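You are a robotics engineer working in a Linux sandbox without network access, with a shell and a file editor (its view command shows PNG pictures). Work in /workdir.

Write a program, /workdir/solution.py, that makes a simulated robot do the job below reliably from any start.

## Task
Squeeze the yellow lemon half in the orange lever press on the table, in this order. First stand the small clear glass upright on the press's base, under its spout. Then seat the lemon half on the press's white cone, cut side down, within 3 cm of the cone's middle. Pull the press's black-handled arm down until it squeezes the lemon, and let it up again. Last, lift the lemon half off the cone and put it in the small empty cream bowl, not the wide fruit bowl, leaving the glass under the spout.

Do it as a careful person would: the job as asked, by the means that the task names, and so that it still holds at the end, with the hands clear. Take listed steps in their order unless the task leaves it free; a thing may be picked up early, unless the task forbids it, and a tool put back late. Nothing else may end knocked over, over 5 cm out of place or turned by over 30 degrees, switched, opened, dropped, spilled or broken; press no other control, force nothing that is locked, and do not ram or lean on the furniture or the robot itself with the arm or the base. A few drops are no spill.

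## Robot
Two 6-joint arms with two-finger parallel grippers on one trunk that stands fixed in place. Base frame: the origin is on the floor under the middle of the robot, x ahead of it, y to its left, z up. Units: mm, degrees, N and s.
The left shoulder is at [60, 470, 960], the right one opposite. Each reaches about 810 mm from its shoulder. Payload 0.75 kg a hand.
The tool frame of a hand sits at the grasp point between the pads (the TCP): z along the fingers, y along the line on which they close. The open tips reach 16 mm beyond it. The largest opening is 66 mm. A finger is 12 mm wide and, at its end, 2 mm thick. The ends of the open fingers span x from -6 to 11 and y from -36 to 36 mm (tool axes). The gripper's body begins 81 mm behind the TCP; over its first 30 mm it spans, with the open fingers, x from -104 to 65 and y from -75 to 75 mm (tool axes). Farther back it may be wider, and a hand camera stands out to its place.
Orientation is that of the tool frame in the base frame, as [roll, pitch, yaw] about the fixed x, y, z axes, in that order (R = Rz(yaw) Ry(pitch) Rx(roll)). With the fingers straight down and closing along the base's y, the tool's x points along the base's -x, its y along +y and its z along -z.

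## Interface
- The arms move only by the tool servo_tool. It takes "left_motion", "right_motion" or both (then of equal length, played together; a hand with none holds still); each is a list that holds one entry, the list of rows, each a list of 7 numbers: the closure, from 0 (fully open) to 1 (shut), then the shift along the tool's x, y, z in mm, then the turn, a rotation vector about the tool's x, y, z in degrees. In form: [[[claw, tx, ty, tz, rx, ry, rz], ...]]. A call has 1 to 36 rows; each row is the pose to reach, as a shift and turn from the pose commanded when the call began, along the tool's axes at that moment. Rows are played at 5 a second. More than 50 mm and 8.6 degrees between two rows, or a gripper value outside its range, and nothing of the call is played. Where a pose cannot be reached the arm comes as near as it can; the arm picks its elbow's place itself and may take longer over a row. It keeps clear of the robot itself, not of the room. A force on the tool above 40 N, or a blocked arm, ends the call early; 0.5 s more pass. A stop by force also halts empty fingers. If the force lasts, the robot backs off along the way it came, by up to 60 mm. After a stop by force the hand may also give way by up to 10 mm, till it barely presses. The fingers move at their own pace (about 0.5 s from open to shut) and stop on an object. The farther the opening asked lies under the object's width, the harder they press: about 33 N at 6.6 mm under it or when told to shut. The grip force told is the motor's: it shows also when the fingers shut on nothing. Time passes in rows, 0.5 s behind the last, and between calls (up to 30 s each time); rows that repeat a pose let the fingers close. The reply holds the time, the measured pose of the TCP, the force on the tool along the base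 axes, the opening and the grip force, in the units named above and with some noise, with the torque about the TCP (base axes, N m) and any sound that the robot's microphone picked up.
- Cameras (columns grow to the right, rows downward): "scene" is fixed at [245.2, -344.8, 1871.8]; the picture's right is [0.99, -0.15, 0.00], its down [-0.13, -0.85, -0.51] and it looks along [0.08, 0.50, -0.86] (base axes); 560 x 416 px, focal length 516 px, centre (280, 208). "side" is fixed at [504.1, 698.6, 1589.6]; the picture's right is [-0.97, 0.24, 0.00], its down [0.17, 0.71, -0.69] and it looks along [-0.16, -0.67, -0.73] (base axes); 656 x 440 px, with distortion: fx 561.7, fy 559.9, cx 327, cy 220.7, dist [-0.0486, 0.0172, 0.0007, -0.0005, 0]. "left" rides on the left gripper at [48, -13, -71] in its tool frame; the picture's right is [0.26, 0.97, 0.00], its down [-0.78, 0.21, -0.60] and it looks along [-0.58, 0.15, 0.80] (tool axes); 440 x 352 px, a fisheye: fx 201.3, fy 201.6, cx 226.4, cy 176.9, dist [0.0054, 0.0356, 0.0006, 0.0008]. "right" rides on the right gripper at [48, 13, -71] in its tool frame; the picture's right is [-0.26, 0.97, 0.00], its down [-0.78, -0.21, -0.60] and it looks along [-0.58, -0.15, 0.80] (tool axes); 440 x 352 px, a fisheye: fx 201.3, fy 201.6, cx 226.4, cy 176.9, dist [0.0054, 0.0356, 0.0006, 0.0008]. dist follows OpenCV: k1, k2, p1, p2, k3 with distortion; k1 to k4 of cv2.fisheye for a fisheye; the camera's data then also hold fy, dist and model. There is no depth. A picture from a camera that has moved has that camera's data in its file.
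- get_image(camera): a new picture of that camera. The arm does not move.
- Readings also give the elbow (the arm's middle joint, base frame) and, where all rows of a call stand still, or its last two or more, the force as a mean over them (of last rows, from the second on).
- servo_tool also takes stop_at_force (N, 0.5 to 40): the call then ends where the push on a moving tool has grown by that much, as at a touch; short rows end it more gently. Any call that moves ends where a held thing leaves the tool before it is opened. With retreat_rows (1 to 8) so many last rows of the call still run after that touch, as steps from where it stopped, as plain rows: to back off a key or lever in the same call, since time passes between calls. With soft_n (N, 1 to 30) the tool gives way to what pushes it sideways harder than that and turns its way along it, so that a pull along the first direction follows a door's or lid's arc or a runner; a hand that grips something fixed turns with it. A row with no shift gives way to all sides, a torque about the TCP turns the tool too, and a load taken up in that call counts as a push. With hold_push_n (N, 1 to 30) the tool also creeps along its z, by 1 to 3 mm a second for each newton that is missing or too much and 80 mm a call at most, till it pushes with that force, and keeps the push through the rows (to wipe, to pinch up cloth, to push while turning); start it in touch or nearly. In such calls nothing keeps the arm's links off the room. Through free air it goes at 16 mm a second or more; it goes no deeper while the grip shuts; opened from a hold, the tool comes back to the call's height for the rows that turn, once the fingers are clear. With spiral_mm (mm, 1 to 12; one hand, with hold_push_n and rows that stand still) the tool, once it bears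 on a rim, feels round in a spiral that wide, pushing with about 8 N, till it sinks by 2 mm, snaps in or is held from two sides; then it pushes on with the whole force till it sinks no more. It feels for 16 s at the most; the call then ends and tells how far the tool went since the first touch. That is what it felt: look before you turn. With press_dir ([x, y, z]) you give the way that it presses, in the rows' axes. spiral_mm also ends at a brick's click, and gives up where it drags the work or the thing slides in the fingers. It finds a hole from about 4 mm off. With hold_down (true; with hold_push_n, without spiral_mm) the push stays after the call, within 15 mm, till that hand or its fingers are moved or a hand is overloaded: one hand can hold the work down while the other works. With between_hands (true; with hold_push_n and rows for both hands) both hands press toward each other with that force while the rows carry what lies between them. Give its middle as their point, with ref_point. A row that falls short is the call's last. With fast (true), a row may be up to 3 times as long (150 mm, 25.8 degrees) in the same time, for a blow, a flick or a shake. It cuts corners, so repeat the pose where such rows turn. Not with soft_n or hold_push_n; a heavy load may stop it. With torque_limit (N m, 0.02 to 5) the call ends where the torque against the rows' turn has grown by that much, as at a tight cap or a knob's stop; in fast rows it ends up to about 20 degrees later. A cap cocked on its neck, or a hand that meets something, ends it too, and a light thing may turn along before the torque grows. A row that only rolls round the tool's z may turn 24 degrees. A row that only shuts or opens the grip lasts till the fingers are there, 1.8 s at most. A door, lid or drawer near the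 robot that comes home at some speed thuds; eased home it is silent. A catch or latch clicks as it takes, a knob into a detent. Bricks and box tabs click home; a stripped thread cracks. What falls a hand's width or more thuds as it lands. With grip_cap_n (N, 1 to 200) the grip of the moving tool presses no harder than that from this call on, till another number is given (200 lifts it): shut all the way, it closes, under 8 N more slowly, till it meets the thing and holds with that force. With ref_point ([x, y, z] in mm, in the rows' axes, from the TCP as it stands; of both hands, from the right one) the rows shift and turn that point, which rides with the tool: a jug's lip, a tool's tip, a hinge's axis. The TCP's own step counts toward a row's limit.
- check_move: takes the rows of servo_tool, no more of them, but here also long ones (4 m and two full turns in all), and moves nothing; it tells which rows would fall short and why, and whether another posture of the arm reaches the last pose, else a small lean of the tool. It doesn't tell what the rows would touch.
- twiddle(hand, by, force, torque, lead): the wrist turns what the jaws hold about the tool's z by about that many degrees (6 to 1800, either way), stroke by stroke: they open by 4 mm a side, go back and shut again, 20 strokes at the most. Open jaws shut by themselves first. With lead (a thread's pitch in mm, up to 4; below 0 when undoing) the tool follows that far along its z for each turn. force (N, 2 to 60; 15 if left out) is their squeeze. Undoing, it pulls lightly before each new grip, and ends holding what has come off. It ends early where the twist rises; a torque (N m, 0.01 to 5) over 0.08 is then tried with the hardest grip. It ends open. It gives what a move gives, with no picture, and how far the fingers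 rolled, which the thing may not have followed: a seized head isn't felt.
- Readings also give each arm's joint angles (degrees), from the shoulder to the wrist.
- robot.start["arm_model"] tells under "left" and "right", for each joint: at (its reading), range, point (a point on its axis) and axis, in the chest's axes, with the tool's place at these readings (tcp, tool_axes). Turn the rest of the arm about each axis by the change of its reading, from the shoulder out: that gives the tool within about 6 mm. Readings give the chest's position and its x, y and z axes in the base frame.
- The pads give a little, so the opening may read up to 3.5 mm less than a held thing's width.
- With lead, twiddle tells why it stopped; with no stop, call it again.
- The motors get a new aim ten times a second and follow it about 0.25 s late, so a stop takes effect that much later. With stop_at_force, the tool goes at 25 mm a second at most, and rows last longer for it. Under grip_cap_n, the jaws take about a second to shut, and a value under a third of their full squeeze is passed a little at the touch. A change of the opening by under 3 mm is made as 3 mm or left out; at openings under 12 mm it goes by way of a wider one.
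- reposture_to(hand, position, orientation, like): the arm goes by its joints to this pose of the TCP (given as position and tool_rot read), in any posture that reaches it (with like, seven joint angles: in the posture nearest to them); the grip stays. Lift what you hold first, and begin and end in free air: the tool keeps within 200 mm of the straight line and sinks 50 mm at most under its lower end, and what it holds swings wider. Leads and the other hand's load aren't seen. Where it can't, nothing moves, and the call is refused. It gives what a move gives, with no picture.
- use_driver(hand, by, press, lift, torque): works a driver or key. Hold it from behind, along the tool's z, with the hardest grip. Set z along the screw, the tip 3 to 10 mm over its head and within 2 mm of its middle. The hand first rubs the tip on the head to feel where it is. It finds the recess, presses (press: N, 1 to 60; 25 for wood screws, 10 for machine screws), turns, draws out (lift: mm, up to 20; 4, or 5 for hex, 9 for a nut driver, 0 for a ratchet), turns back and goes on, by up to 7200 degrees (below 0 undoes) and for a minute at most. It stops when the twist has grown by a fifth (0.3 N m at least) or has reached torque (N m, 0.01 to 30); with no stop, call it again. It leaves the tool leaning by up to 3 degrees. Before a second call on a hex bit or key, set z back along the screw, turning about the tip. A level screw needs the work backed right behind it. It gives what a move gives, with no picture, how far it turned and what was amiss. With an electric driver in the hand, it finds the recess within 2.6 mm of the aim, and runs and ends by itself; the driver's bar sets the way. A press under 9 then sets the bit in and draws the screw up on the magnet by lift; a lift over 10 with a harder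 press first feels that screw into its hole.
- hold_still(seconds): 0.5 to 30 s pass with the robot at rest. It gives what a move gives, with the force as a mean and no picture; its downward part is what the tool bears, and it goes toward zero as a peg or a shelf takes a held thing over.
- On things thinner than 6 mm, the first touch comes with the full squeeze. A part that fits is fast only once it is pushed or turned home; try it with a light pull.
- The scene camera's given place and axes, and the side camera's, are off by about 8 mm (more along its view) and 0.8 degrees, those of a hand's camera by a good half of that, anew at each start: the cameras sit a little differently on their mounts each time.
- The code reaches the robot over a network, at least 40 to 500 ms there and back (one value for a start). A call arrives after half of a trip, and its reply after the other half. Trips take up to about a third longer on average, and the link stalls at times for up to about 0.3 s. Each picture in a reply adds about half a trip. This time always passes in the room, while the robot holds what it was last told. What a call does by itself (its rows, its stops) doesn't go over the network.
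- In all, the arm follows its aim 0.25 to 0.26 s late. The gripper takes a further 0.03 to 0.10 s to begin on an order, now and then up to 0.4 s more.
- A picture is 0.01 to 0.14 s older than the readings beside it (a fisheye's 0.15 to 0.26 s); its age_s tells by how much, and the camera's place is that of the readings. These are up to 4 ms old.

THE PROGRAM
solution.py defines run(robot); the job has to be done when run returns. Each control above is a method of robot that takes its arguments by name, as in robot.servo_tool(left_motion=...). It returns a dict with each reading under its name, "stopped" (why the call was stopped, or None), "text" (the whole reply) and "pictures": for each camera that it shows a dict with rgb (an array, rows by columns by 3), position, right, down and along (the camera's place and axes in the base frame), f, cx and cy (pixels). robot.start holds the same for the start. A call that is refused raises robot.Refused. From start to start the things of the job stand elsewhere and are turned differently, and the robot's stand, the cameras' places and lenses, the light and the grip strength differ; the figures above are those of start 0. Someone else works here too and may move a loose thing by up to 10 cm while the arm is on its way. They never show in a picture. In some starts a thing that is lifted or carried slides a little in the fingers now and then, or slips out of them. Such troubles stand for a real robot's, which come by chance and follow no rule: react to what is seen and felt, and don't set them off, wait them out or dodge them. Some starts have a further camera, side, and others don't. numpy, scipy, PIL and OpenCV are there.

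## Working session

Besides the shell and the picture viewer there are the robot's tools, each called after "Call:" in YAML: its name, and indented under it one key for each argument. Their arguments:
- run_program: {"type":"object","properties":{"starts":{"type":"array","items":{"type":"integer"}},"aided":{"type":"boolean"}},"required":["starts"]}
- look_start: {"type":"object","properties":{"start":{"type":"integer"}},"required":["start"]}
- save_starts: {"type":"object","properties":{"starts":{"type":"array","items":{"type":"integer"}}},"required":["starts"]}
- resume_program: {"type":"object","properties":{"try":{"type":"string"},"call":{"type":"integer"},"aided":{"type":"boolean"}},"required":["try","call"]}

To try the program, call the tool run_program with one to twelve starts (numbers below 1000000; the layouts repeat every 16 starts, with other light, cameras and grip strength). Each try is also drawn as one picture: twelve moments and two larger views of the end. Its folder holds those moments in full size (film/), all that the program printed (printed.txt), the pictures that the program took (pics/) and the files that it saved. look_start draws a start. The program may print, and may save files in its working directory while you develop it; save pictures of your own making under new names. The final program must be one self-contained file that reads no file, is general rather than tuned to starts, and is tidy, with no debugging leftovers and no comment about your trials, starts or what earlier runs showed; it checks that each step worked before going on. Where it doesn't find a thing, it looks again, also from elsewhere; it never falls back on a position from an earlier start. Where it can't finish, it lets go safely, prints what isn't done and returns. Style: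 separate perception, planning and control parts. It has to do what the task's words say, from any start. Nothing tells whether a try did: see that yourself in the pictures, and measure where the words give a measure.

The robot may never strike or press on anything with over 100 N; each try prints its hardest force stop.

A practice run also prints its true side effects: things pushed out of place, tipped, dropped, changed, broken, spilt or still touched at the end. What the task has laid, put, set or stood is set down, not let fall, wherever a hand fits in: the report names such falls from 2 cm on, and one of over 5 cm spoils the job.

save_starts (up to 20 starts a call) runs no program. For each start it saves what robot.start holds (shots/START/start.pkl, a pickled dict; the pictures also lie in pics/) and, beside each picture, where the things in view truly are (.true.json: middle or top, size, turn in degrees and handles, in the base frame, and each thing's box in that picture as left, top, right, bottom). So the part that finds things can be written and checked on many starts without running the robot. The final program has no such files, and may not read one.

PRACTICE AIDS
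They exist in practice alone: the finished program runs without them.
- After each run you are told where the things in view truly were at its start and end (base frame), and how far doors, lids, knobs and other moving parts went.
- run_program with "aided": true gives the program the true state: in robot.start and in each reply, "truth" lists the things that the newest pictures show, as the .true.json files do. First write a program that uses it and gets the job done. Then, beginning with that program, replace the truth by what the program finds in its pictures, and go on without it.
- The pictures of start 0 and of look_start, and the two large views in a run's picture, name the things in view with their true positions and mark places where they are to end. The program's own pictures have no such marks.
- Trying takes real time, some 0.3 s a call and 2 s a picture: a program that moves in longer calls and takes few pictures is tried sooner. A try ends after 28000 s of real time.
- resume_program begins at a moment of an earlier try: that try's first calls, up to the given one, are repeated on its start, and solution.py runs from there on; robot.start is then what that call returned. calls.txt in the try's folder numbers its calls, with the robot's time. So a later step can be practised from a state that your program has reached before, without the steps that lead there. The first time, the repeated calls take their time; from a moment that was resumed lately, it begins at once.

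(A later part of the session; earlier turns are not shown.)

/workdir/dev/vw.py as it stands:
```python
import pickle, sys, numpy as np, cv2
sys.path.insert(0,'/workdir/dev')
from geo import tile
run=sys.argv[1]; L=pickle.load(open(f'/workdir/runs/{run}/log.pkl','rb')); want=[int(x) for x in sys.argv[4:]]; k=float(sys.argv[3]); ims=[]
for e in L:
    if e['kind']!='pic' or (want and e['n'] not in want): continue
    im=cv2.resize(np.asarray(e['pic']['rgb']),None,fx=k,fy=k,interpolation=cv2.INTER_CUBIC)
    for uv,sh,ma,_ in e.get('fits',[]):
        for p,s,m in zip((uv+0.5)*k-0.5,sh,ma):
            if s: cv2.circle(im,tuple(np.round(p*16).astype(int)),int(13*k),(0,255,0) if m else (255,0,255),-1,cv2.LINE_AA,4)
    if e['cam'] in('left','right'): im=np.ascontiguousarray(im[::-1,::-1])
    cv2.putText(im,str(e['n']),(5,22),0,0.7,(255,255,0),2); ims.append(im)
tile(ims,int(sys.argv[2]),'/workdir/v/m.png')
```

```bash
cd /workdir; for s in 1 4 10; do echo == $s; awk '/STEP bowl_lemon/{f=1} f' runs/013_start$s/dbg.txt | cut -c1-200 | head -70; done
```

```text
== 1
STEP bowl_lemon
PLAN plan_lemon_pick 0.85 tilt 40 y 0 az -5
PLAN plan_lemon_pick 0.85 tilt 40 y 0 az -5
  #68 t=172.1 l _come_near.travel r33 p=[452.2, 196.6, 964.4] F=[14.9, -11.2, 0.8] w=66.0 gf=0.1  
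  #69 t=174.7 l _come_near.travel r8 p=[465.2, 154.6, 992.4] F=[13.0, -13.4, 1.6] w=66.0 gf=0.0  
  #70 view press=True 56/63 bias=[-13.3  13.1   0.5  -2.9   1.3   0.5] mount=[-0.1 -0.  -1.4] tool=[451.2 167.6 992.4]
     lemon_pose x1 55/56 held [-23.2   2.8  94.9] lean f/l [-0.2  0.1] vs cone f/l/u [-1.5 -0.1  0.2] | true [539.0, 150.0, 951.0] tilt 0 err [-0.5  0.1  0.2]
  #71 t=178.1 l _come_near.move r6 p=[527.2, 151.6, 971.8] F=[-13.0, 10.7, 0.3] w=66.0 gf=0.1  
  #72 view press=True 33/33 bias=[-13.1  12.3   1.1  -2.8   1.3   0.4] mount=[-0.1 -0.  -1.4] tool=[513.8 163.7 972.3]
     lemon_pose x1 52/53 held [13.2  0.4 39.8] lean f/l [-0.   0.1] vs cone f/l/u [-1.3 -0.1  0.2] | true [539.0, 150.0, 951.0] tilt 0 err [-0.3  0.1  0.2]
  #73 t=182.5 l _straddle_lemon.ease_to r10 p=[539.1, 152.1, 961.0] F=[-9.1, 8.2, -1.3] w=66.0 gf=0.1  
  #74 view press=True 30/30 bias=[-13.3  11.8   1.2  -2.9   1.2   0.6] mount=[-0.1 -0.  -1.4] tool=[525.8 164.3 961.1]
     lemon_pose x1 53/54 held [15.4 -1.3 23.5] lean f/l [0.5 0.2] vs cone f/l/u [-1.4  0.1  0.2] | true [539.0, 150.0, 951.0] tilt 0 err [-0.4  0.2  0.2]
  #75 t=186.6 l _straddle_lemon.ease_to r10 p=[539.4, 151.7, 962.0] F=[-5.8, 6.0, 0.0] w=66.0 gf=0.1  
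  #76 view press=True 30/30 bias=[-13.   12.    1.1  -2.9   1.2   0.6] mount=[-0.1 -0.  -1.4] tool=[526.2 163.6 962.5]
     lemon_pose x1 54/54 held [16.6 -0.5 24.3] lean f/l [0.4 0.1] vs cone f/l/u [-1.5  0.   0.2] | true [539.0, 150.0, 951.0] tilt 0 err [-0.4  0.1  0.2]
  #77 t=189.9 l _straddle_lemon.nod r5 p=[539.3, 152.7, 952.3] F=[-13.4, 11.0, -0.7] w=66.0 gf=0.1  
  #78 t=192.4 l take_lemon.grip r6 p=[539.3, 151.8, 952.2] F=[-1.9, 1.3, 2.6] w=54.8 gf=16.5  
  #79 t=194.5 l take_lemon.move r6 p=[538.9, 151.0, 981.9] F=[0.5, 0.9, -10.5] w=54.8 gf=16.8  
  #80 view press=True 30/30 bias=[-12.8  12.2   1.2  -2.8   1.2   0.6] mount=[-0.1 -0.  -1.4] tool=[525.7 163.1 982.7]
     lemon_pose x1 47/47 held [ 9.4 -0.2 17.4] lean f/l [-5.3  8.2] vs cone f/l/u [-2.3  1.8 30.1] | true [538.0, 153.0, 981.0] tilt 10 err [-0.5 -0.3  0. ]
PLAN plan_lemon_lay 0.67 tilt -0 y -3 az -23
  #81 t=199.2 l lay_lemon.travel r12 p=[352.2, 339.6, 915.0] F=[13.2, -8.8, -3.5] w=53.8 gf=14.8  
  #82 view press=True 26/34 bias=[-10.2  13.9  -0.9  -1.7   1.3   1.6] mount=[-0.1 -0.  -1.4] tool=[341.5 353.7 913.9]
     lemon_pose x1 46/47 held [ 9.6 -0.2 18.3] lean f/l [32.9  3. ] vs cone f/l/u [-257.7   87.3  -39.2] | true [350.0, 341.0, 912.0] tilt 33 err [ 1.5  2.  -1. ]
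  #83 view press=True 26/34 bias=[-10.1  13.9  -0.9  -1.7   1.3   1.6] mount=[-0.1 -0.  -1.4] tool=[341.4 353.8 913.9]
     locate bowl 16/16 shift=[-1.   2.2 -0.2] -> None | true [385.0, 321.0, 771.0] tilt 0
PRINT bowl_lemon: the bowl is not where it was
STEP find_again bowl
  #84 t=205.2 l park.travel r12 p=[300.3, 469.4, 1157.2] F=[1.6, -1.5, -9.6] w=53.4 gf=14.5  
  #85 picture scene
  #86 picture side
  #87 t=213.1 l overlook.travel r13 p=[349.0, 275.6, 1035.9] F=[0.8, 0.9, 6.3] w=53.2 gf=16.0  
  #88 view press=True 45/49 bias=[-11.   13.3   1.1  -2.1   0.8   1.5] mount=[-0.1 -0.  -1.4] tool=[ 337.2  289.2 1036.7]
  #89 t=218.6 l _surveys.travel r16 p=[175.2, 411.9, 1033.4] F=[5.3, -1.4, 3.4] w=53.2 gf=16.5  
  #90 view press=True 39/48 bias=[-9.9 13.2  1.  -2.5  1.2  1.2] mount=[-0.1 -0.  -1.4] tool=[ 164.5  425.9 1033.8]
  #91 t=224.1 l _surveys.travel r16 p=[155.6, 314.3, 1033.0] F=[0.5, 8.1, -8.3] w=53.2 gf=16.5  
  #92 view press=False 2/3 bias=[-9.9 13.2  1.  -2.5  1.2  1.2] mount=[-0.1 -0.  -1.4] tool=[ 145.   327.3 1033.7]
  #93 t=231.5 l park.travel r27 p=[300.8, 470.1, 1159.5] F=[-10.1, -1.5, -13.1] w=53.2 gf=16.1  
  #94 t=236.3 r overlook.travel r19 p=[297.6, -149.7, 1034.5] F=[2.8, 0.7, 6.8] w=66.0 gf=0.0  
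  #95 view press=True 83/85 bias=[-6.7 15.9 -1.9  3.   0.4  0.1] mount=[  5.1  -1.5 -10.4] tool=[ 290.1 -133.3 1032.7]
  #96 t=239.5 r _surveys.travel r6 p=[214.8, -114.9, 1038.5] F=[4.2, 10.8, 1.9] w=66.0 gf=0.1  
  #97 view press=True 36/39 bias=[-7.3 16.3 -1.9  2.8  0.5  0.3] mount=[  5.1  -1.6 -10.4] tool=[ 206.   -98.8 1036.9]
  #98 t=244.4 r _surveys.travel r13 p=[410.9, -145.2, 1037.2] F=[-15.3, -8.7, -7.0] w=66.0 gf=0.0  
  #99 view press=True 61/62 bias=[-8.7 13.7  0.3  1.6 -0.  -1. ] mount=[  5.1  -1.5 -10.4] tool=[ 401.1 -131.5 1038. ]
  #100 t=251.5 r park.travel r24 p=[302.0, -467.7, 1158.4] F=[11.9, 0.6, 9.0] w=66.0 gf=0.0  
END find_again None press [530.3 162.7 745. ] glass [414.  154.3 760.5] lemon [528.8 162.9 933.2] bowl [375.2 335.2 745. ]
STEP bowl_lemon
PLAN plan_lemon_lay 0.48 tilt 0 y -3 az -23
  #101 t=255.0 l lay_lemon.travel r12 p=[347.5, 338.8, 919.6] F=[1.3, -0.1, 6.9] w=53.2 gf=16.5  
  #102 view press=True 29/38 bias=[-9.  13.  -1.1 -1.6  1.4  1.6] mount=[-0.1 -0.  -1.4] tool=[338.  352.3 918.4]
     lemon_pose x1 46/46 held [ 9.2 -0.3 19.8] lean f/l [33.2  4.9] vs cone f/l/u [-261.7   79.1  -36.2] | true [347.0, 340.0, 915.0] tilt 33 err [ 1.9  2.2 -1. ]
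  #103 view press=True 28/38 bias=[-9.  12.9 -1.2 -1.6  1.4  1.6] mount=[-0.1 -0.  -1.4] tool=[337.9 352.3 918. ]
     locate bowl 13/13 shift=[0.5 0.6 0. ] -> None | true [385.0, 321.0, 771.0] tilt 0
PRINT bowl_lemon: the bowl is not where it was
STEP find_again bowl
  #104 t=260.7 l park.travel r12 p=[299.8, 470.3, 1156.7] F=[1.5, -2.0, -9.0] w=52.8 gf=15.9  
  #105 picture scene
  #106 picture side
  #107 t=268.7 l overlook.travel r13 p=[347.5, 275.6, 1035.3] F=[1.9, 1.3, 6.4] w=50.0 gf=16.4  
  #108 view press=True 47/51 bias=[-11.4  12.9   1.2  -2.1   0.7   1.6] mount=[-0.1 -0.  -1.4] tool=[ 335.7  289.  1036.1]
  #109 t=273.8 l _surveys.travel r16 p=[175.2, 413.1, 1032.4] F=[8.0, -4.4, 5.0] w=49.2 gf=16.6  
  #110 view press=True 33/43 bias=[-10.8  12.9   0.8  -2.3   1.3   1.3] mount=[-0.1 -0.  -1.4] tool=[ 164.   426.1 1032.8]
  #111 t=279.4 l _surveys.travel r16 p=[154.5, 316.0, 1033.2] F=[0.6, 9.2, -7.8] w=49.2 gf=16.3  
  #112 view press=False 2/3 bias=[-10.8  12.9   0.8  -2.3   1.3   1.3] mount=[-0.1 -0.  -1.4] tool=[ 143.2  328.6 1033.7]
  #113 t=286.7 l park.travel r27 p=[299.8, 472.9, 1160.4] F=[-10.1, -1.5, -12.0] w=49.2 gf=15.8  
  #114 t=291.2 r overlook.travel r18 p=[309.0, -164.6, 1033.5] F=[1.9, 0.4, 6.8] w=66.0 gf=0.0  
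  #115 view press=True 80/81 bias=[-9.1 17.4 -0.8  2.8  0.3 -0.4] mount=[  5.2  -1.5 -10.5] tool=[ 299.  -147.2 1033.4]
  #116 t=294.6 r _surveys.travel r7 p=[215.2, -115.2, 1035.6] F=[6.8, 12.9, 3.8] w=66.0 gf=0.1  
  #117 view press=True 38/39 bias=[-10.1  17.5  -1.1   2.7   0.3  -0. ] mount=[  5.1  -1.6 -10.4] tool=[ 204.   -97.6 1034.8]
== 4
STEP bowl_lemon
PLAN plan_lemon_pick 0.85 tilt 40 y 0 az -5
PLAN plan_lemon_pick 0.85 tilt 40 y 0 az -5
  #103 t=226.8 l _come_near.travel r32 p=[447.7, 151.5, 983.6] F=[2.7, -2.1, 7.3] w=66.0 gf=0.0  
  #104 t=228.8 l _come_near.travel r7 p=[454.4, 117.8, 998.7] F=[0.7, -1.7, 6.1] w=66.0 gf=0.0  
  #105 view press=True 56/59 bias=[21.4  2.1  1.2  2.  -1.7 -1.5] mount=[ 4.1 -1.1 -6.5] tool=[475.3 119.8 999.9]
     lemon_pose x1 53/56 held [-17.2  -1.6  98.9] lean f/l [0.2 0.2] vs cone f/l/u [-1.2  0.3  0.1] | true [527.0, 105.0, 951.0] tilt 0 err [-0.1 -0.9  0.1]
  #106 t=231.4 l _come_near.move r6 p=[514.7, 111.6, 971.0] F=[-15.7, 13.9, -3.0] w=66.0 gf=0.0  
  #107 view press=True 34/34 bias=[20.9  3.6  1.2  2.  -1.7 -1.2] mount=[ 4.1 -1.1 -6.5] tool=[534.9 115.1 972.3]
     lemon_pose x1 53/54 held [13.3 -3.6 39.7] lean f/l [0.4 0.3] vs cone f/l/u [-1.5  0.4  0.2] | true [527.0, 105.0, 951.0] tilt 0 err [-0.4 -0.7  0.2]
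  #108 t=234.8 l _straddle_lemon.ease_to r10 p=[526.0, 106.5, 962.3] F=[-7.2, 6.4, 2.2] w=66.0 gf=0.2  
  #109 view press=True 27/30 bias=[21.4  3.5  1.5  2.1 -1.7 -1.3] mount=[ 4.1 -1.1 -6.5] tool=[546.5 110.3 963.6]
     lemon_pose x1 53/53 held [16.9  0.3 25.5] lean f/l [-0.1  0.1] vs cone f/l/u [-1.2  0.3  0.1] | true [527.0, 105.0, 951.0] tilt 0 err [-0.2 -0.9  0.1]
  #110 t=237.3 l _straddle_lemon.nod r6 p=[526.2, 106.0, 953.2] F=[0.4, -1.9, 5.1] w=66.0 gf=0.1  
  #111 t=239.3 l take_lemon.grip r6 p=[526.4, 106.5, 952.9] F=[-6.8, 7.2, 2.2] w=58.4 gf=15.9  
  #112 t=241.1 l take_lemon.move r6 p=[525.6, 106.2, 982.5] F=[-4.2, 5.2, -11.8] w=58.2 gf=15.3  
  #113 view press=True 36/36 bias=[21.2  4.1  0.7  2.2 -1.6 -1.3] mount=[ 4.1 -1.1 -6.5] tool=[546.2 110.2 983.5]
     lemon_pose x1 46/50 held [11.3  0.5 18.7] lean f/l [0.2 0.8] vs cone f/l/u [-1.8  0.8 28.9] | true [527.0, 105.0, 980.0] tilt 0 err [-0.7 -0.3 -0.1]
PLAN plan_lemon_lay 0.84 tilt 10 y -1 az -19
  #114 t=245.9 l lay_lemon.travel r16 p=[292.8, 280.0, 915.1] F=[10.7, -10.7, -1.2] w=58.2 gf=15.2  
  #115 view press=True 27/31 bias=[20.4 -0.3  0.5  0.4 -0.8 -2.2] mount=[ 4.1 -1.1 -6.5] tool=[312.9 279.8 915.9]
     lemon_pose x1 49/50 held [11.   0.7 18.9] lean f/l [28.6  1.6] vs cone f/l/u [-283.9   75.1  -39.3] | true [294.0, 281.0, 912.0] tilt 29 err [-0.3 -3.8 -0.9]
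  #116 view press=True 26/31 bias=[20.4 -0.3  0.5  0.3 -0.8 -2.2] mount=[ 4.1 -1.1 -6.5] tool=[312.8 279.9 915.7]
     locate bowl 22/22 shift=[-1.3 -2.8  0.3] -> [352.6 268.5 745. ] | true [333.0, 269.0, 771.0] tilt 0 err [-1.2 -4.2 -0.3]
  #117 t=249.2 l lay_lemon.move r7 p=[334.7, 268.3, 850.8] F=[-10.6, 8.1, 2.6] w=58.2 gf=14.8  
  #118 view press=True 19/29 bias=[20.4 -0.3  0.3  0.2 -0.6 -2.4] mount=[ 4.1 -1.1 -6.5] tool=[354.5 268.  851.2]
     locate bowl 28/28 shift=[ 1.1 -0.3 -0.2] -> [353.7 268.2 745. ] | true [333.0, 269.0, 771.0] tilt 0 err [-0.1 -4.5 -0.3]
  #119 t=252.5 l lay_lemon.move r10 p=[335.9, 268.5, 790.9] F=[3.1, -1.8, 7.0] w=58.2 gf=15.0  
  #120 t=253.3 l lay_lemon.relax r1 p=[336.5, 269.2, 791.1] F=[1.2, -0.7, -2.7] w=58.2 gf=15.1  
  #121 t=254.7 l lay_lemon.open_to r3 p=[337.1, 269.3, 791.2] F=[-1.1, 1.1, -3.8] w=66.0 gf=0.1  
  #122 t=257.9 l lay_lemon.move r13 p=[291.7, 282.6, 916.2] F=[12.7, -9.8, -2.7] w=66.0 gf=0.0  
  #123 view press=True 28/32 bias=[20.4 -0.3  0.5  0.2 -0.7 -2.2] mount=[ 4.  -1.1 -6.5] tool=[311.8 282.3 916.6]
END bowl_lemon True press [550.9 110.  745. ] glass [425.4 117.6 760.5] lemon [353.7 268.2 755. ] bowl [353.7 268.2 745. ]
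  #124 t=262.1 l park.travel r15 p=[300.7, 466.8, 1157.0] F=[1.4, -2.0, -9.2] w=66.0 gf=0.1  
== 10
STEP bowl_lemon
PLAN plan_lemon_pick 0.83 tilt 40 y 0 az 0
PLAN plan_lemon_pick 0.83 tilt 40 y 0 az 0
  #74 t=183.2 l _come_near.travel r29 p=[518.8, 166.0, 1002.3] F=[1.8, -0.5, 5.7] w=66.0 gf=0.1  
  #75 t=185.7 l _come_near.travel r8 p=[527.5, 155.5, 1005.4] F=[2.4, -2.1, 5.9] w=66.0 gf=0.1  
  #76 view press=True 53/58 bias=[-11.7  -6.1   2.4   4.   -2.6  -2.4] mount=[4.6 0.8 2.9] tool=[ 515.5  149.5 1007. ]
     lemon_pose x1 55/55 held [-11.   -2.7 103.1] lean f/l [ 0.  -0.2] vs cone f/l/u [-0.8 -0.4  0.3] | true [600.0, 145.0, 951.0] tilt 0 err [-1.4 -0.6  0.3]
  #77 t=189.1 l _come_near.move r6 p=[585.6, 152.9, 969.2] F=[-15.8, 13.0, -3.5] w=66.0 gf=0.0  
  #78 view press=True 31/33 bias=[-12.1  -5.8   2.7   4.1  -2.6  -2.7] mount=[4.6 0.8 2.9] tool=[573.3 147.1 971.9]
     lemon_pose x1 52/54 held [12.9 -3.2 39.3] lean f/l [ 0.  -0.1] vs cone f/l/u [-0.8 -0.4  0.3] | true [600.0, 145.0, 951.0] tilt 0 err [-1.4 -0.6  0.3]
  #79 t=193.1 l _straddle_lemon.ease_to r10 p=[596.3, 148.7, 962.7] F=[-9.1, 7.0, -0.3] w=66.0 gf=0.0  
  #80 view press=True 29/29 bias=[-11.7  -6.2   4.    4.2  -2.6  -2.8] mount=[4.6 0.8 2.9] tool=[584.1 142.6 965.3]
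     lemon_pose x1 52/53 held [17.1  1.9 27.6] lean f/l [ 0.1 -0.1] vs cone f/l/u [-0.5 -0.5  0.1] | true [600.0, 145.0, 951.0] tilt 0 err [-1.1 -0.7  0.1]
  #81 t=197.3 l _straddle_lemon.ease_to r10 p=[597.8, 149.8, 958.3] F=[-15.4, 12.1, -1.2] w=66.0 gf=0.1  
  #82 view press=True 29/29 bias=[-12.   -6.    3.2   4.2  -2.5  -2.8] mount=[4.6 0.8 2.9] tool=[585.3 143.9 961.1]
     lemon_pose x1 53/53 held [15.5  0.6 23.3] lean f/l [ 0.3 -0. ] vs cone f/l/u [-0.7 -0.4  0.3] | true [600.0, 145.0, 951.0] tilt 0 err [-1.3 -0.6  0.3]
  #83 t=200.5 l _straddle_lemon.nod r5 p=[597.8, 149.4, 954.2] F=[0.6, -1.1, 3.4] w=66.0 gf=0.2  
  #84 t=203.2 l take_lemon.grip r6 p=[597.4, 149.6, 950.4] F=[-9.6, 8.3, 0.3] w=54.8 gf=17.3  
  #85 t=205.4 l take_lemon.move r6 p=[597.1, 149.1, 980.5] F=[0.4, 0.3, -6.3] w=54.8 gf=17.3  
  #86 view press=True 40/40 bias=[-11.8  -5.6   2.6   4.3  -2.4  -2.8] mount=[4.6 0.8 2.9] tool=[584.6 143.7 983.2]
     lemon_pose x1 45/47 held [ 9.2  0.2 18.7] lean f/l [-0.9  0.2] vs cone f/l/u [-0.2 -0.8 29.9] | true [600.0, 144.0, 981.0] tilt 1 err [-0.9 -0.  -0.1]
PLAN plan_lemon_lay 0.87 tilt 15 y -1 az -19
  #87 t=210.9 l lay_lemon.travel r16 p=[434.0, 354.0, 914.4] F=[13.6, -4.8, -2.2] w=54.8 gf=19.5  
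  #88 view press=True 32/32 bias=[-13.8  -1.9   2.4   3.8  -0.9  -4.5] mount=[4.6 0.8 2.9] tool=[419.9 352.3 916.7]
     lemon_pose x1 47/47 held [ 9.3  0.  18.5] lean f/l [24.2  1.1] vs cone f/l/u [-230.5  135.   -37.7] | true [435.0, 353.0, 910.0] tilt 24 err [-1.  -0.6  2.9]
  #89 view press=True 32/32 bias=[-13.7  -1.7   2.4   3.8  -0.9  -4.5] mount=[4.6 0.8 2.9] tool=[419.9 352.7 916.7]
     locate bowl 24/24 shift=[-0.9  2.2  1. ] -> [462.3 334.2 745. ] | true [475.0, 334.0, 771.0] tilt 0 err [-1.5  0.6 -0.3]
  #90 t=215.6 l lay_lemon.move r7 p=[473.7, 337.9, 847.6] F=[-10.5, 4.8, 2.8] w=54.8 gf=19.8  
  #91 view press=False 13/13 bias=[-13.7  -1.7   1.4   3.8  -0.9  -4.5] mount=[4.6 0.8 2.9] tool=[460.  336.2 848.8]
     locate bowl 30/30 shift=[0.5 1.5 2.1] -> [462.8 335.7 745. ] | true [475.0, 334.0, 771.0] tilt 0 err [-1.   2.1 -0.3]
  #92 t=219.6 l lay_lemon.move r10 p=[475.1, 336.7, 791.2] F=[2.1, 0.1, 4.8] w=54.8 gf=19.1  
  #93 t=220.7 l lay_lemon.relax r1 p=[474.7, 336.2, 790.8] F=[-3.7, -0.6, -2.2] w=54.8 gf=19.3  
  #94 t=222.5 l lay_lemon.open_to r3 p=[475.2, 336.5, 791.1] F=[3.6, -2.0, -2.5] w=65.7 gf=0.1  
  #95 t=226.0 l lay_lemon.move r13 p=[434.6, 351.2, 916.0] F=[11.6, -4.5, -2.6] w=65.7 gf=0.0  
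  #96 view press=True 45/45 bias=[-12.9  -2.5  -0.6   3.5  -0.9  -4.5] mount=[4.6 0.8 2.9] tool=[421.1 349.  915.2]
END bowl_lemon True press [589.1 145.  745. ] glass [475.  138.2 760.5] lemon [462.8 335.7 755. ] bowl [462.8 335.7 745. ]
  #97 t=230.9 l park.travel r14 p=[300.6, 469.7, 1155.4] F=[1.2, -1.4, -7.5] w=65.7 gf=0.0  
```

```bash
cd /workdir; python3 dev/vw.py 013_start3 3 1.3 85 88 95 97 100 114
```

```text
(no output)
```

View /workdir/v/m.png

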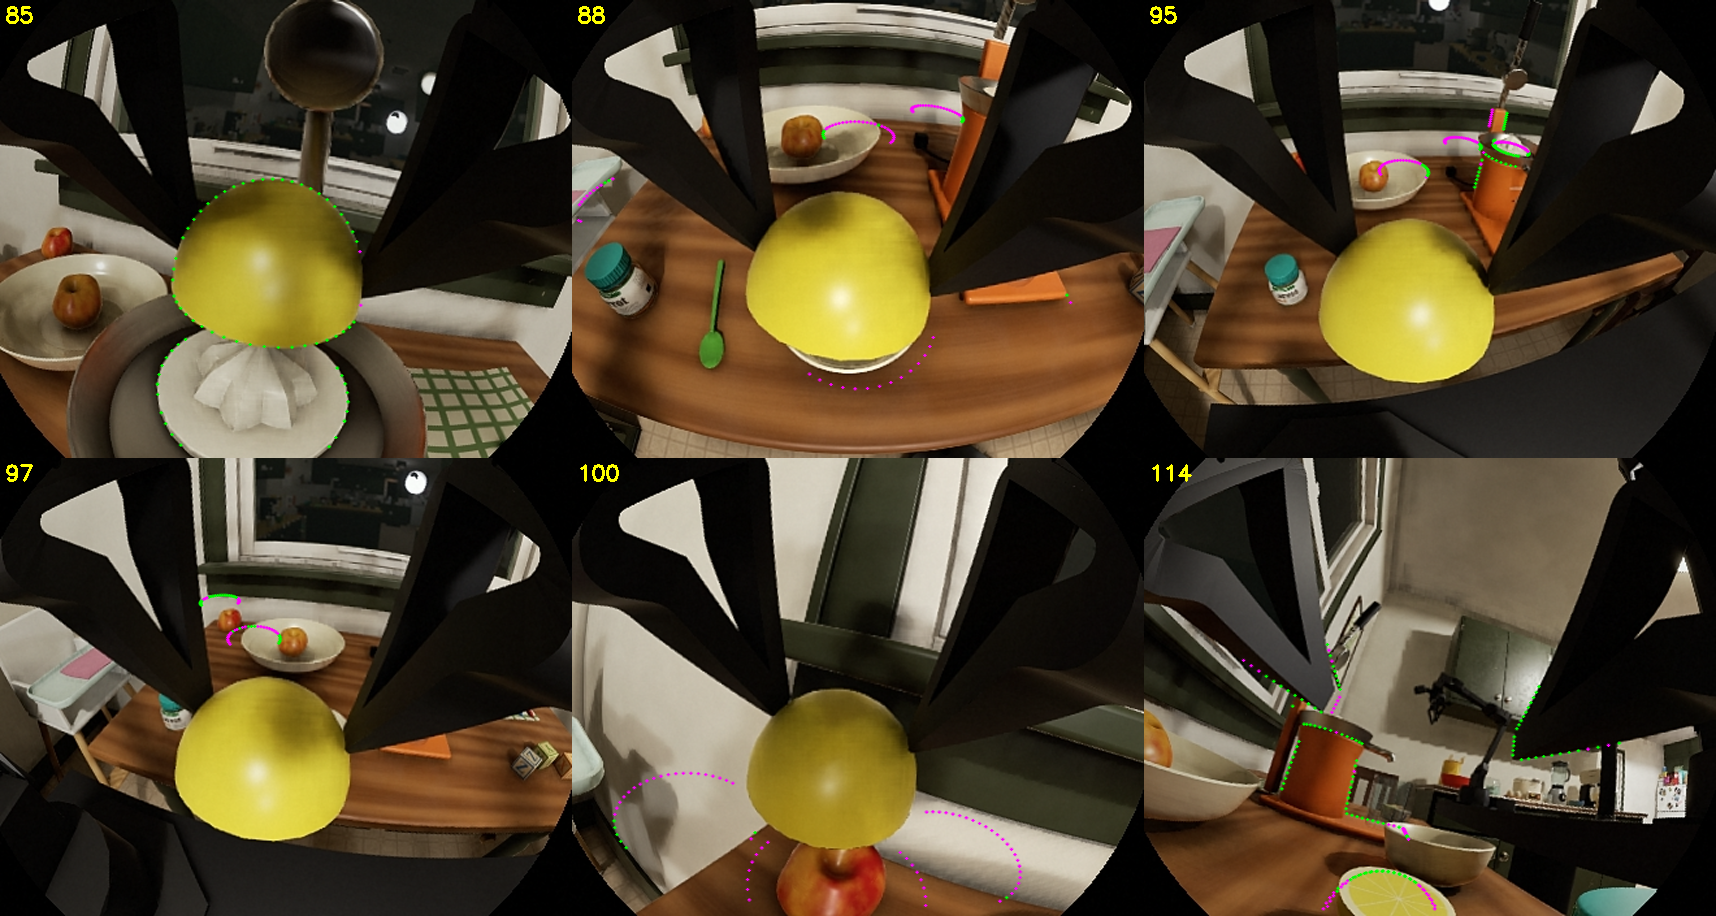

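```bash
cd /workdir; for s in 1 3 4 10; do echo == $s; grep -E "^  #[0-9]+ t=" runs/013_start$s/dbg.txt | awk '{w=""; g=""; for(i=1;i<=NF;i++){if($i~/^w=/)w=$i; if($i~/^gf=/)g=$i}; if (substr(g,4)+0>5) printf "%s %s %s %s %s | ", $1,$2,$4,w,g}' | fold -w 240; echo; done
```

```text
== 1
#10 t=32.7 carry_glass.grip w=8.0 gf=22.4 | #11 t=34.6 carry_glass.move w=6.4 gf=26.3 | #13 t=39.9 carry_glass.move w=6.0 gf=24.6 | #15 t=42.3 carry_glass.move w=6.0 gf=25.1 | #17 t=45.8 carry_glass.move w=6.0 gf=25.1 | #19 t=49.1 _stand_gl
ass.move w=6.0 gf=25.1 | #20 t=50.2 _stand_glass.relax w=6.0 gf=24.8 | #31 t=77.3 take_lemon.grip w=56.0 gf=16.0 | #32 t=79.5 take_lemon.move w=56.0 gf=15.1 | #34 t=87.5 seat_lemon.travel w=56.0 gf=15.2 | #36 t=91.3 seat_lemon.move w=56.0 g
f=15.3 | #38 t=95.6 _balance_lemon.ease_to w=55.8 gf=15.1 | #40 t=99.7 _balance_lemon.ease_to w=55.8 gf=15.1 | #42 t=102.7 _balance_lemon.nod w=55.8 gf=15.9 | #44 t=105.0 seat_lemon.relax w=55.8 gf=15.2 | #54 t=133.4 pull_lever.grip w=20.0 
gf=14.4 | #55 t=137.3 _stroke.swing w=19.6 gf=13.3 | #56 t=138.9 _stroke.swing w=19.6 gf=12.6 | #57 t=140.4 _stroke.swing w=19.6 gf=12.8 | #58 t=142.0 _stroke.swing w=19.6 gf=13.8 | #59 t=143.5 _stroke.swing w=19.6 gf=14.6 | #60 t=145.1 _st
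roke.swing w=19.6 gf=14.2 | #61 t=146.6 _stroke.swing w=20.2 gf=15.4 | #62 t=148.6 _stroke.swing w=21.2 gf=15.5 | #63 t=151.0 _stroke.swing w=19.6 gf=12.9 | #64 t=155.1 _stroke.swing w=19.6 gf=13.4 | #78 t=192.4 take_lemon.grip w=54.8 gf=16
.5 | #79 t=194.5 take_lemon.move w=54.8 gf=16.8 | #81 t=199.2 lay_lemon.travel w=53.8 gf=14.8 | #84 t=205.2 park.travel w=53.4 gf=14.5 | #87 t=213.1 overlook.travel w=53.2 gf=16.0 | #89 t=218.6 _surveys.travel w=53.2 gf=16.5 | #91 t=224.1 _
surveys.travel w=53.2 gf=16.5 | #93 t=231.5 park.travel w=53.2 gf=16.1 | #101 t=255.0 lay_lemon.travel w=53.2 gf=16.5 | #104 t=260.7 park.travel w=52.8 gf=15.9 | #107 t=268.7 overlook.travel w=50.0 gf=16.4 | #109 t=273.8 _surveys.travel w=4
9.2 gf=16.6 | #111 t=279.4 _surveys.travel w=49.2 gf=16.3 | #113 t=286.7 park.travel w=49.2 gf=15.8 | #121 t=310.1 lay_lemon.travel w=49.2 gf=16.1 | #124 t=316.2 park.travel w=47.8 gf=15.5 | #127 t=324.3 overlook.travel w=47.8 gf=15.5 | #12
9 t=329.6 _surveys.travel w=47.6 gf=15.8 | #131 t=334.9 _surveys.travel w=47.6 gf=16.2 | #133 t=342.2 park.travel w=47.6 gf=15.6 | #141 t=367.0 lay_lemon.travel w=47.6 gf=15.8 | #144 t=371.5 lay_lemon.move w=47.6 gf=15.6 | #146 t=375.5 lay_
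lemon.move w=47.6 gf=15.3 | #147 t=376.7 lay_lemon.relax w=47.6 gf=15.5 | 
== 3
#10 t=33.3 carry_glass.grip w=6.8 gf=25.2 | #11 t=35.1 carry_glass.move w=6.7 gf=25.4 | #13 t=39.3 carry_glass.move w=6.7 gf=25.2 | #15 t=41.5 carry_glass.move w=6.7 gf=25.3 | #17 t=44.8 carry_glass.move w=6.7 gf=25.6 | #19 t=47.8 _stand_gl
ass.move w=6.7 gf=25.0 | #20 t=48.8 _stand_glass.relax w=6.7 gf=25.1 | #33 t=79.1 take_lemon.grip w=57.8 gf=17.5 | #34 t=81.2 take_lemon.move w=56.9 gf=15.8 | #36 t=89.5 seat_lemon.travel w=52.6 gf=19.5 | #38 t=92.9 seat_lemon.move w=52.6 g
f=18.9 | #40 t=96.9 _balance_lemon.ease_to w=52.6 gf=19.0 | #42 t=99.4 _balance_lemon.nod w=52.6 gf=19.2 | #44 t=103.6 _balance_lemon.ease_to w=52.6 gf=19.2 | #46 t=106.2 _balance_lemon.nod w=52.6 gf=18.8 | #48 t=108.5 seat_lemon.relax w=52
.6 gf=19.3 | #58 t=134.2 pull_lever.grip w=20.3 gf=14.3 | #59 t=138.1 _stroke.swing w=21.8 gf=16.8 | #60 t=139.6 _stroke.swing w=21.8 gf=16.5 | #61 t=141.1 _stroke.swing w=21.8 gf=15.8 | #62 t=142.6 _stroke.swing w=21.8 gf=16.1 | #63 t=144.
0 _stroke.swing w=22.0 gf=16.2 | #64 t=145.5 _stroke.swing w=22.1 gf=16.4 | #65 t=147.5 _stroke.swing w=22.5 gf=16.2 | #66 t=148.9 _stroke.swing w=22.9 gf=16.6 | #67 t=150.9 _stroke.swing w=23.8 gf=16.0 | #68 t=153.2 _stroke.swing w=21.8 gf
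=13.3 | #69 t=157.4 _stroke.swing w=20.3 gf=14.6 | #83 t=191.1 take_lemon.grip w=55.6 gf=18.7 | #84 t=193.1 take_lemon.move w=55.6 gf=18.2 | #86 t=198.4 lay_lemon.travel w=51.8 gf=16.6 | #89 t=203.6 park.travel w=49.0 gf=18.1 | #92 t=211.5 
overlook.travel w=46.8 gf=18.8 | #94 t=217.1 _surveys.travel w=46.8 gf=19.0 | #96 t=222.7 _surveys.travel w=46.8 gf=18.8 | #98 t=231.4 lay_lemon.travel w=43.0 gf=19.0 | #101 t=238.2 park.travel w=43.0 gf=18.6 | #104 t=246.2 overlook.travel 
w=43.0 gf=18.9 | 
== 4
#40 t=107.5 carry_glass.grip w=7.6 gf=26.4 | #41 t=109.1 carry_glass.move w=7.2 gf=26.2 | #43 t=113.3 carry_glass.move w=7.2 gf=26.2 | #45 t=114.9 carry_glass.move w=7.2 gf=26.2 | #47 t=117.3 carry_glass.move w=7.2 gf=25.8 | #49 t=120.0 _st
and_glass.move w=7.2 gf=25.9 | #50 t=120.7 _stand_glass.relax w=7.2 gf=25.8 | #61 t=143.0 take_lemon.grip w=56.8 gf=15.8 | #62 t=144.8 take_lemon.move w=56.8 gf=15.6 | #64 t=150.7 seat_lemon.travel w=56.8 gf=15.4 | #66 t=153.6 seat_lemon.mo
ve w=56.8 gf=15.8 | #68 t=157.0 _balance_lemon.ease_to w=56.8 gf=15.3 | #70 t=159.1 _balance_lemon.nod w=56.8 gf=15.0 | #72 t=162.6 _balance_lemon.ease_to w=53.6 gf=16.8 | #74 t=166.0 _balance_lemon.ease_to w=53.6 gf=17.2 | #76 t=169.4 _bal
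ance_lemon.ease_to w=53.6 gf=17.6 | #78 t=171.4 _balance_lemon.nod w=53.6 gf=17.3 | #80 t=172.8 seat_lemon.relax w=53.6 gf=17.3 | #90 t=196.4 pull_lever.grip w=19.2 gf=15.7 | #91 t=200.0 _stroke.swing w=19.2 gf=16.1 | #92 t=201.2 _stroke.sw
ing w=19.2 gf=15.9 | #93 t=202.4 _stroke.swing w=19.2 gf=14.9 | #94 t=203.7 _stroke.swing w=19.4 gf=15.8 | #95 t=204.8 _stroke.swing w=19.6 gf=16.4 | #96 t=206.1 _stroke.swing w=19.6 gf=15.7 | #97 t=207.3 _stroke.swing w=19.8 gf=16.8 | #98 
t=209.3 _stroke.swing w=19.6 gf=16.1 | #99 t=213.1 _stroke.swing w=19.6 gf=15.5 | #111 t=239.3 take_lemon.grip w=58.4 gf=15.9 | #112 t=241.1 take_lemon.move w=58.2 gf=15.3 | #114 t=245.9 lay_lemon.travel w=58.2 gf=15.2 | #117 t=249.2 lay_le
mon.move w=58.2 gf=14.8 | #119 t=252.5 lay_lemon.move w=58.2 gf=15.0 | #120 t=253.3 lay_lemon.relax w=58.2 gf=15.1 | 
== 10
#10 t=34.2 carry_glass.grip w=7.3 gf=25.5 | #11 t=36.7 carry_glass.move w=5.6 gf=28.3 | #13 t=42.5 carry_glass.move w=5.6 gf=28.4 | #15 t=44.9 carry_glass.move w=5.6 gf=27.6 | #17 t=48.2 carry_glass.move w=5.6 gf=28.3 | #19 t=51.4 _stand_gl
ass.move w=5.6 gf=27.8 | #20 t=52.6 _stand_glass.relax w=5.6 gf=28.1 | #32 t=81.0 take_lemon.grip w=56.4 gf=18.1 | #33 t=83.1 take_lemon.move w=56.1 gf=17.2 | #35 t=91.0 seat_lemon.travel w=56.1 gf=17.9 | #37 t=94.9 seat_lemon.move w=56.1 g
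f=17.4 | #39 t=99.2 _balance_lemon.ease_to w=56.1 gf=17.0 | #41 t=103.5 _balance_lemon.ease_to w=56.1 gf=17.0 | #43 t=108.0 _balance_lemon.ease_to w=56.1 gf=17.2 | #45 t=110.9 _balance_lemon.nod w=55.8 gf=19.2 | #47 t=115.4 _balance_lemon.e
ase_to w=55.8 gf=18.9 | #49 t=118.3 _balance_lemon.nod w=55.8 gf=19.0 | #51 t=120.7 seat_lemon.relax w=55.8 gf=19.1 | #61 t=148.9 pull_lever.grip w=19.1 gf=13.0 | #62 t=152.9 _stroke.swing w=19.5 gf=13.4 | #63 t=154.4 _stroke.swing w=19.5 g
f=13.3 | #64 t=155.9 _stroke.swing w=19.8 gf=15.0 | #65 t=157.4 _stroke.swing w=19.5 gf=14.3 | #66 t=159.0 _stroke.swing w=19.8 gf=13.9 | #67 t=160.6 _stroke.swing w=19.8 gf=14.5 | #68 t=162.1 _stroke.swing w=20.5 gf=16.4 | #69 t=164.4 _str
oke.swing w=19.8 gf=15.0 | #70 t=168.6 _stroke.swing w=19.8 gf=14.4 | #84 t=203.2 take_lemon.grip w=54.8 gf=17.3 | #85 t=205.4 take_lemon.move w=54.8 gf=17.3 | #87 t=210.9 lay_lemon.travel w=54.8 gf=19.5 | #90 t=215.6 lay_lemon.move w=54.8 
gf=19.8 | #92 t=219.6 lay_lemon.move w=54.8 gf=19.1 | #93 t=220.7 lay_lemon.relax w=54.8 gf=19.3 | 
```

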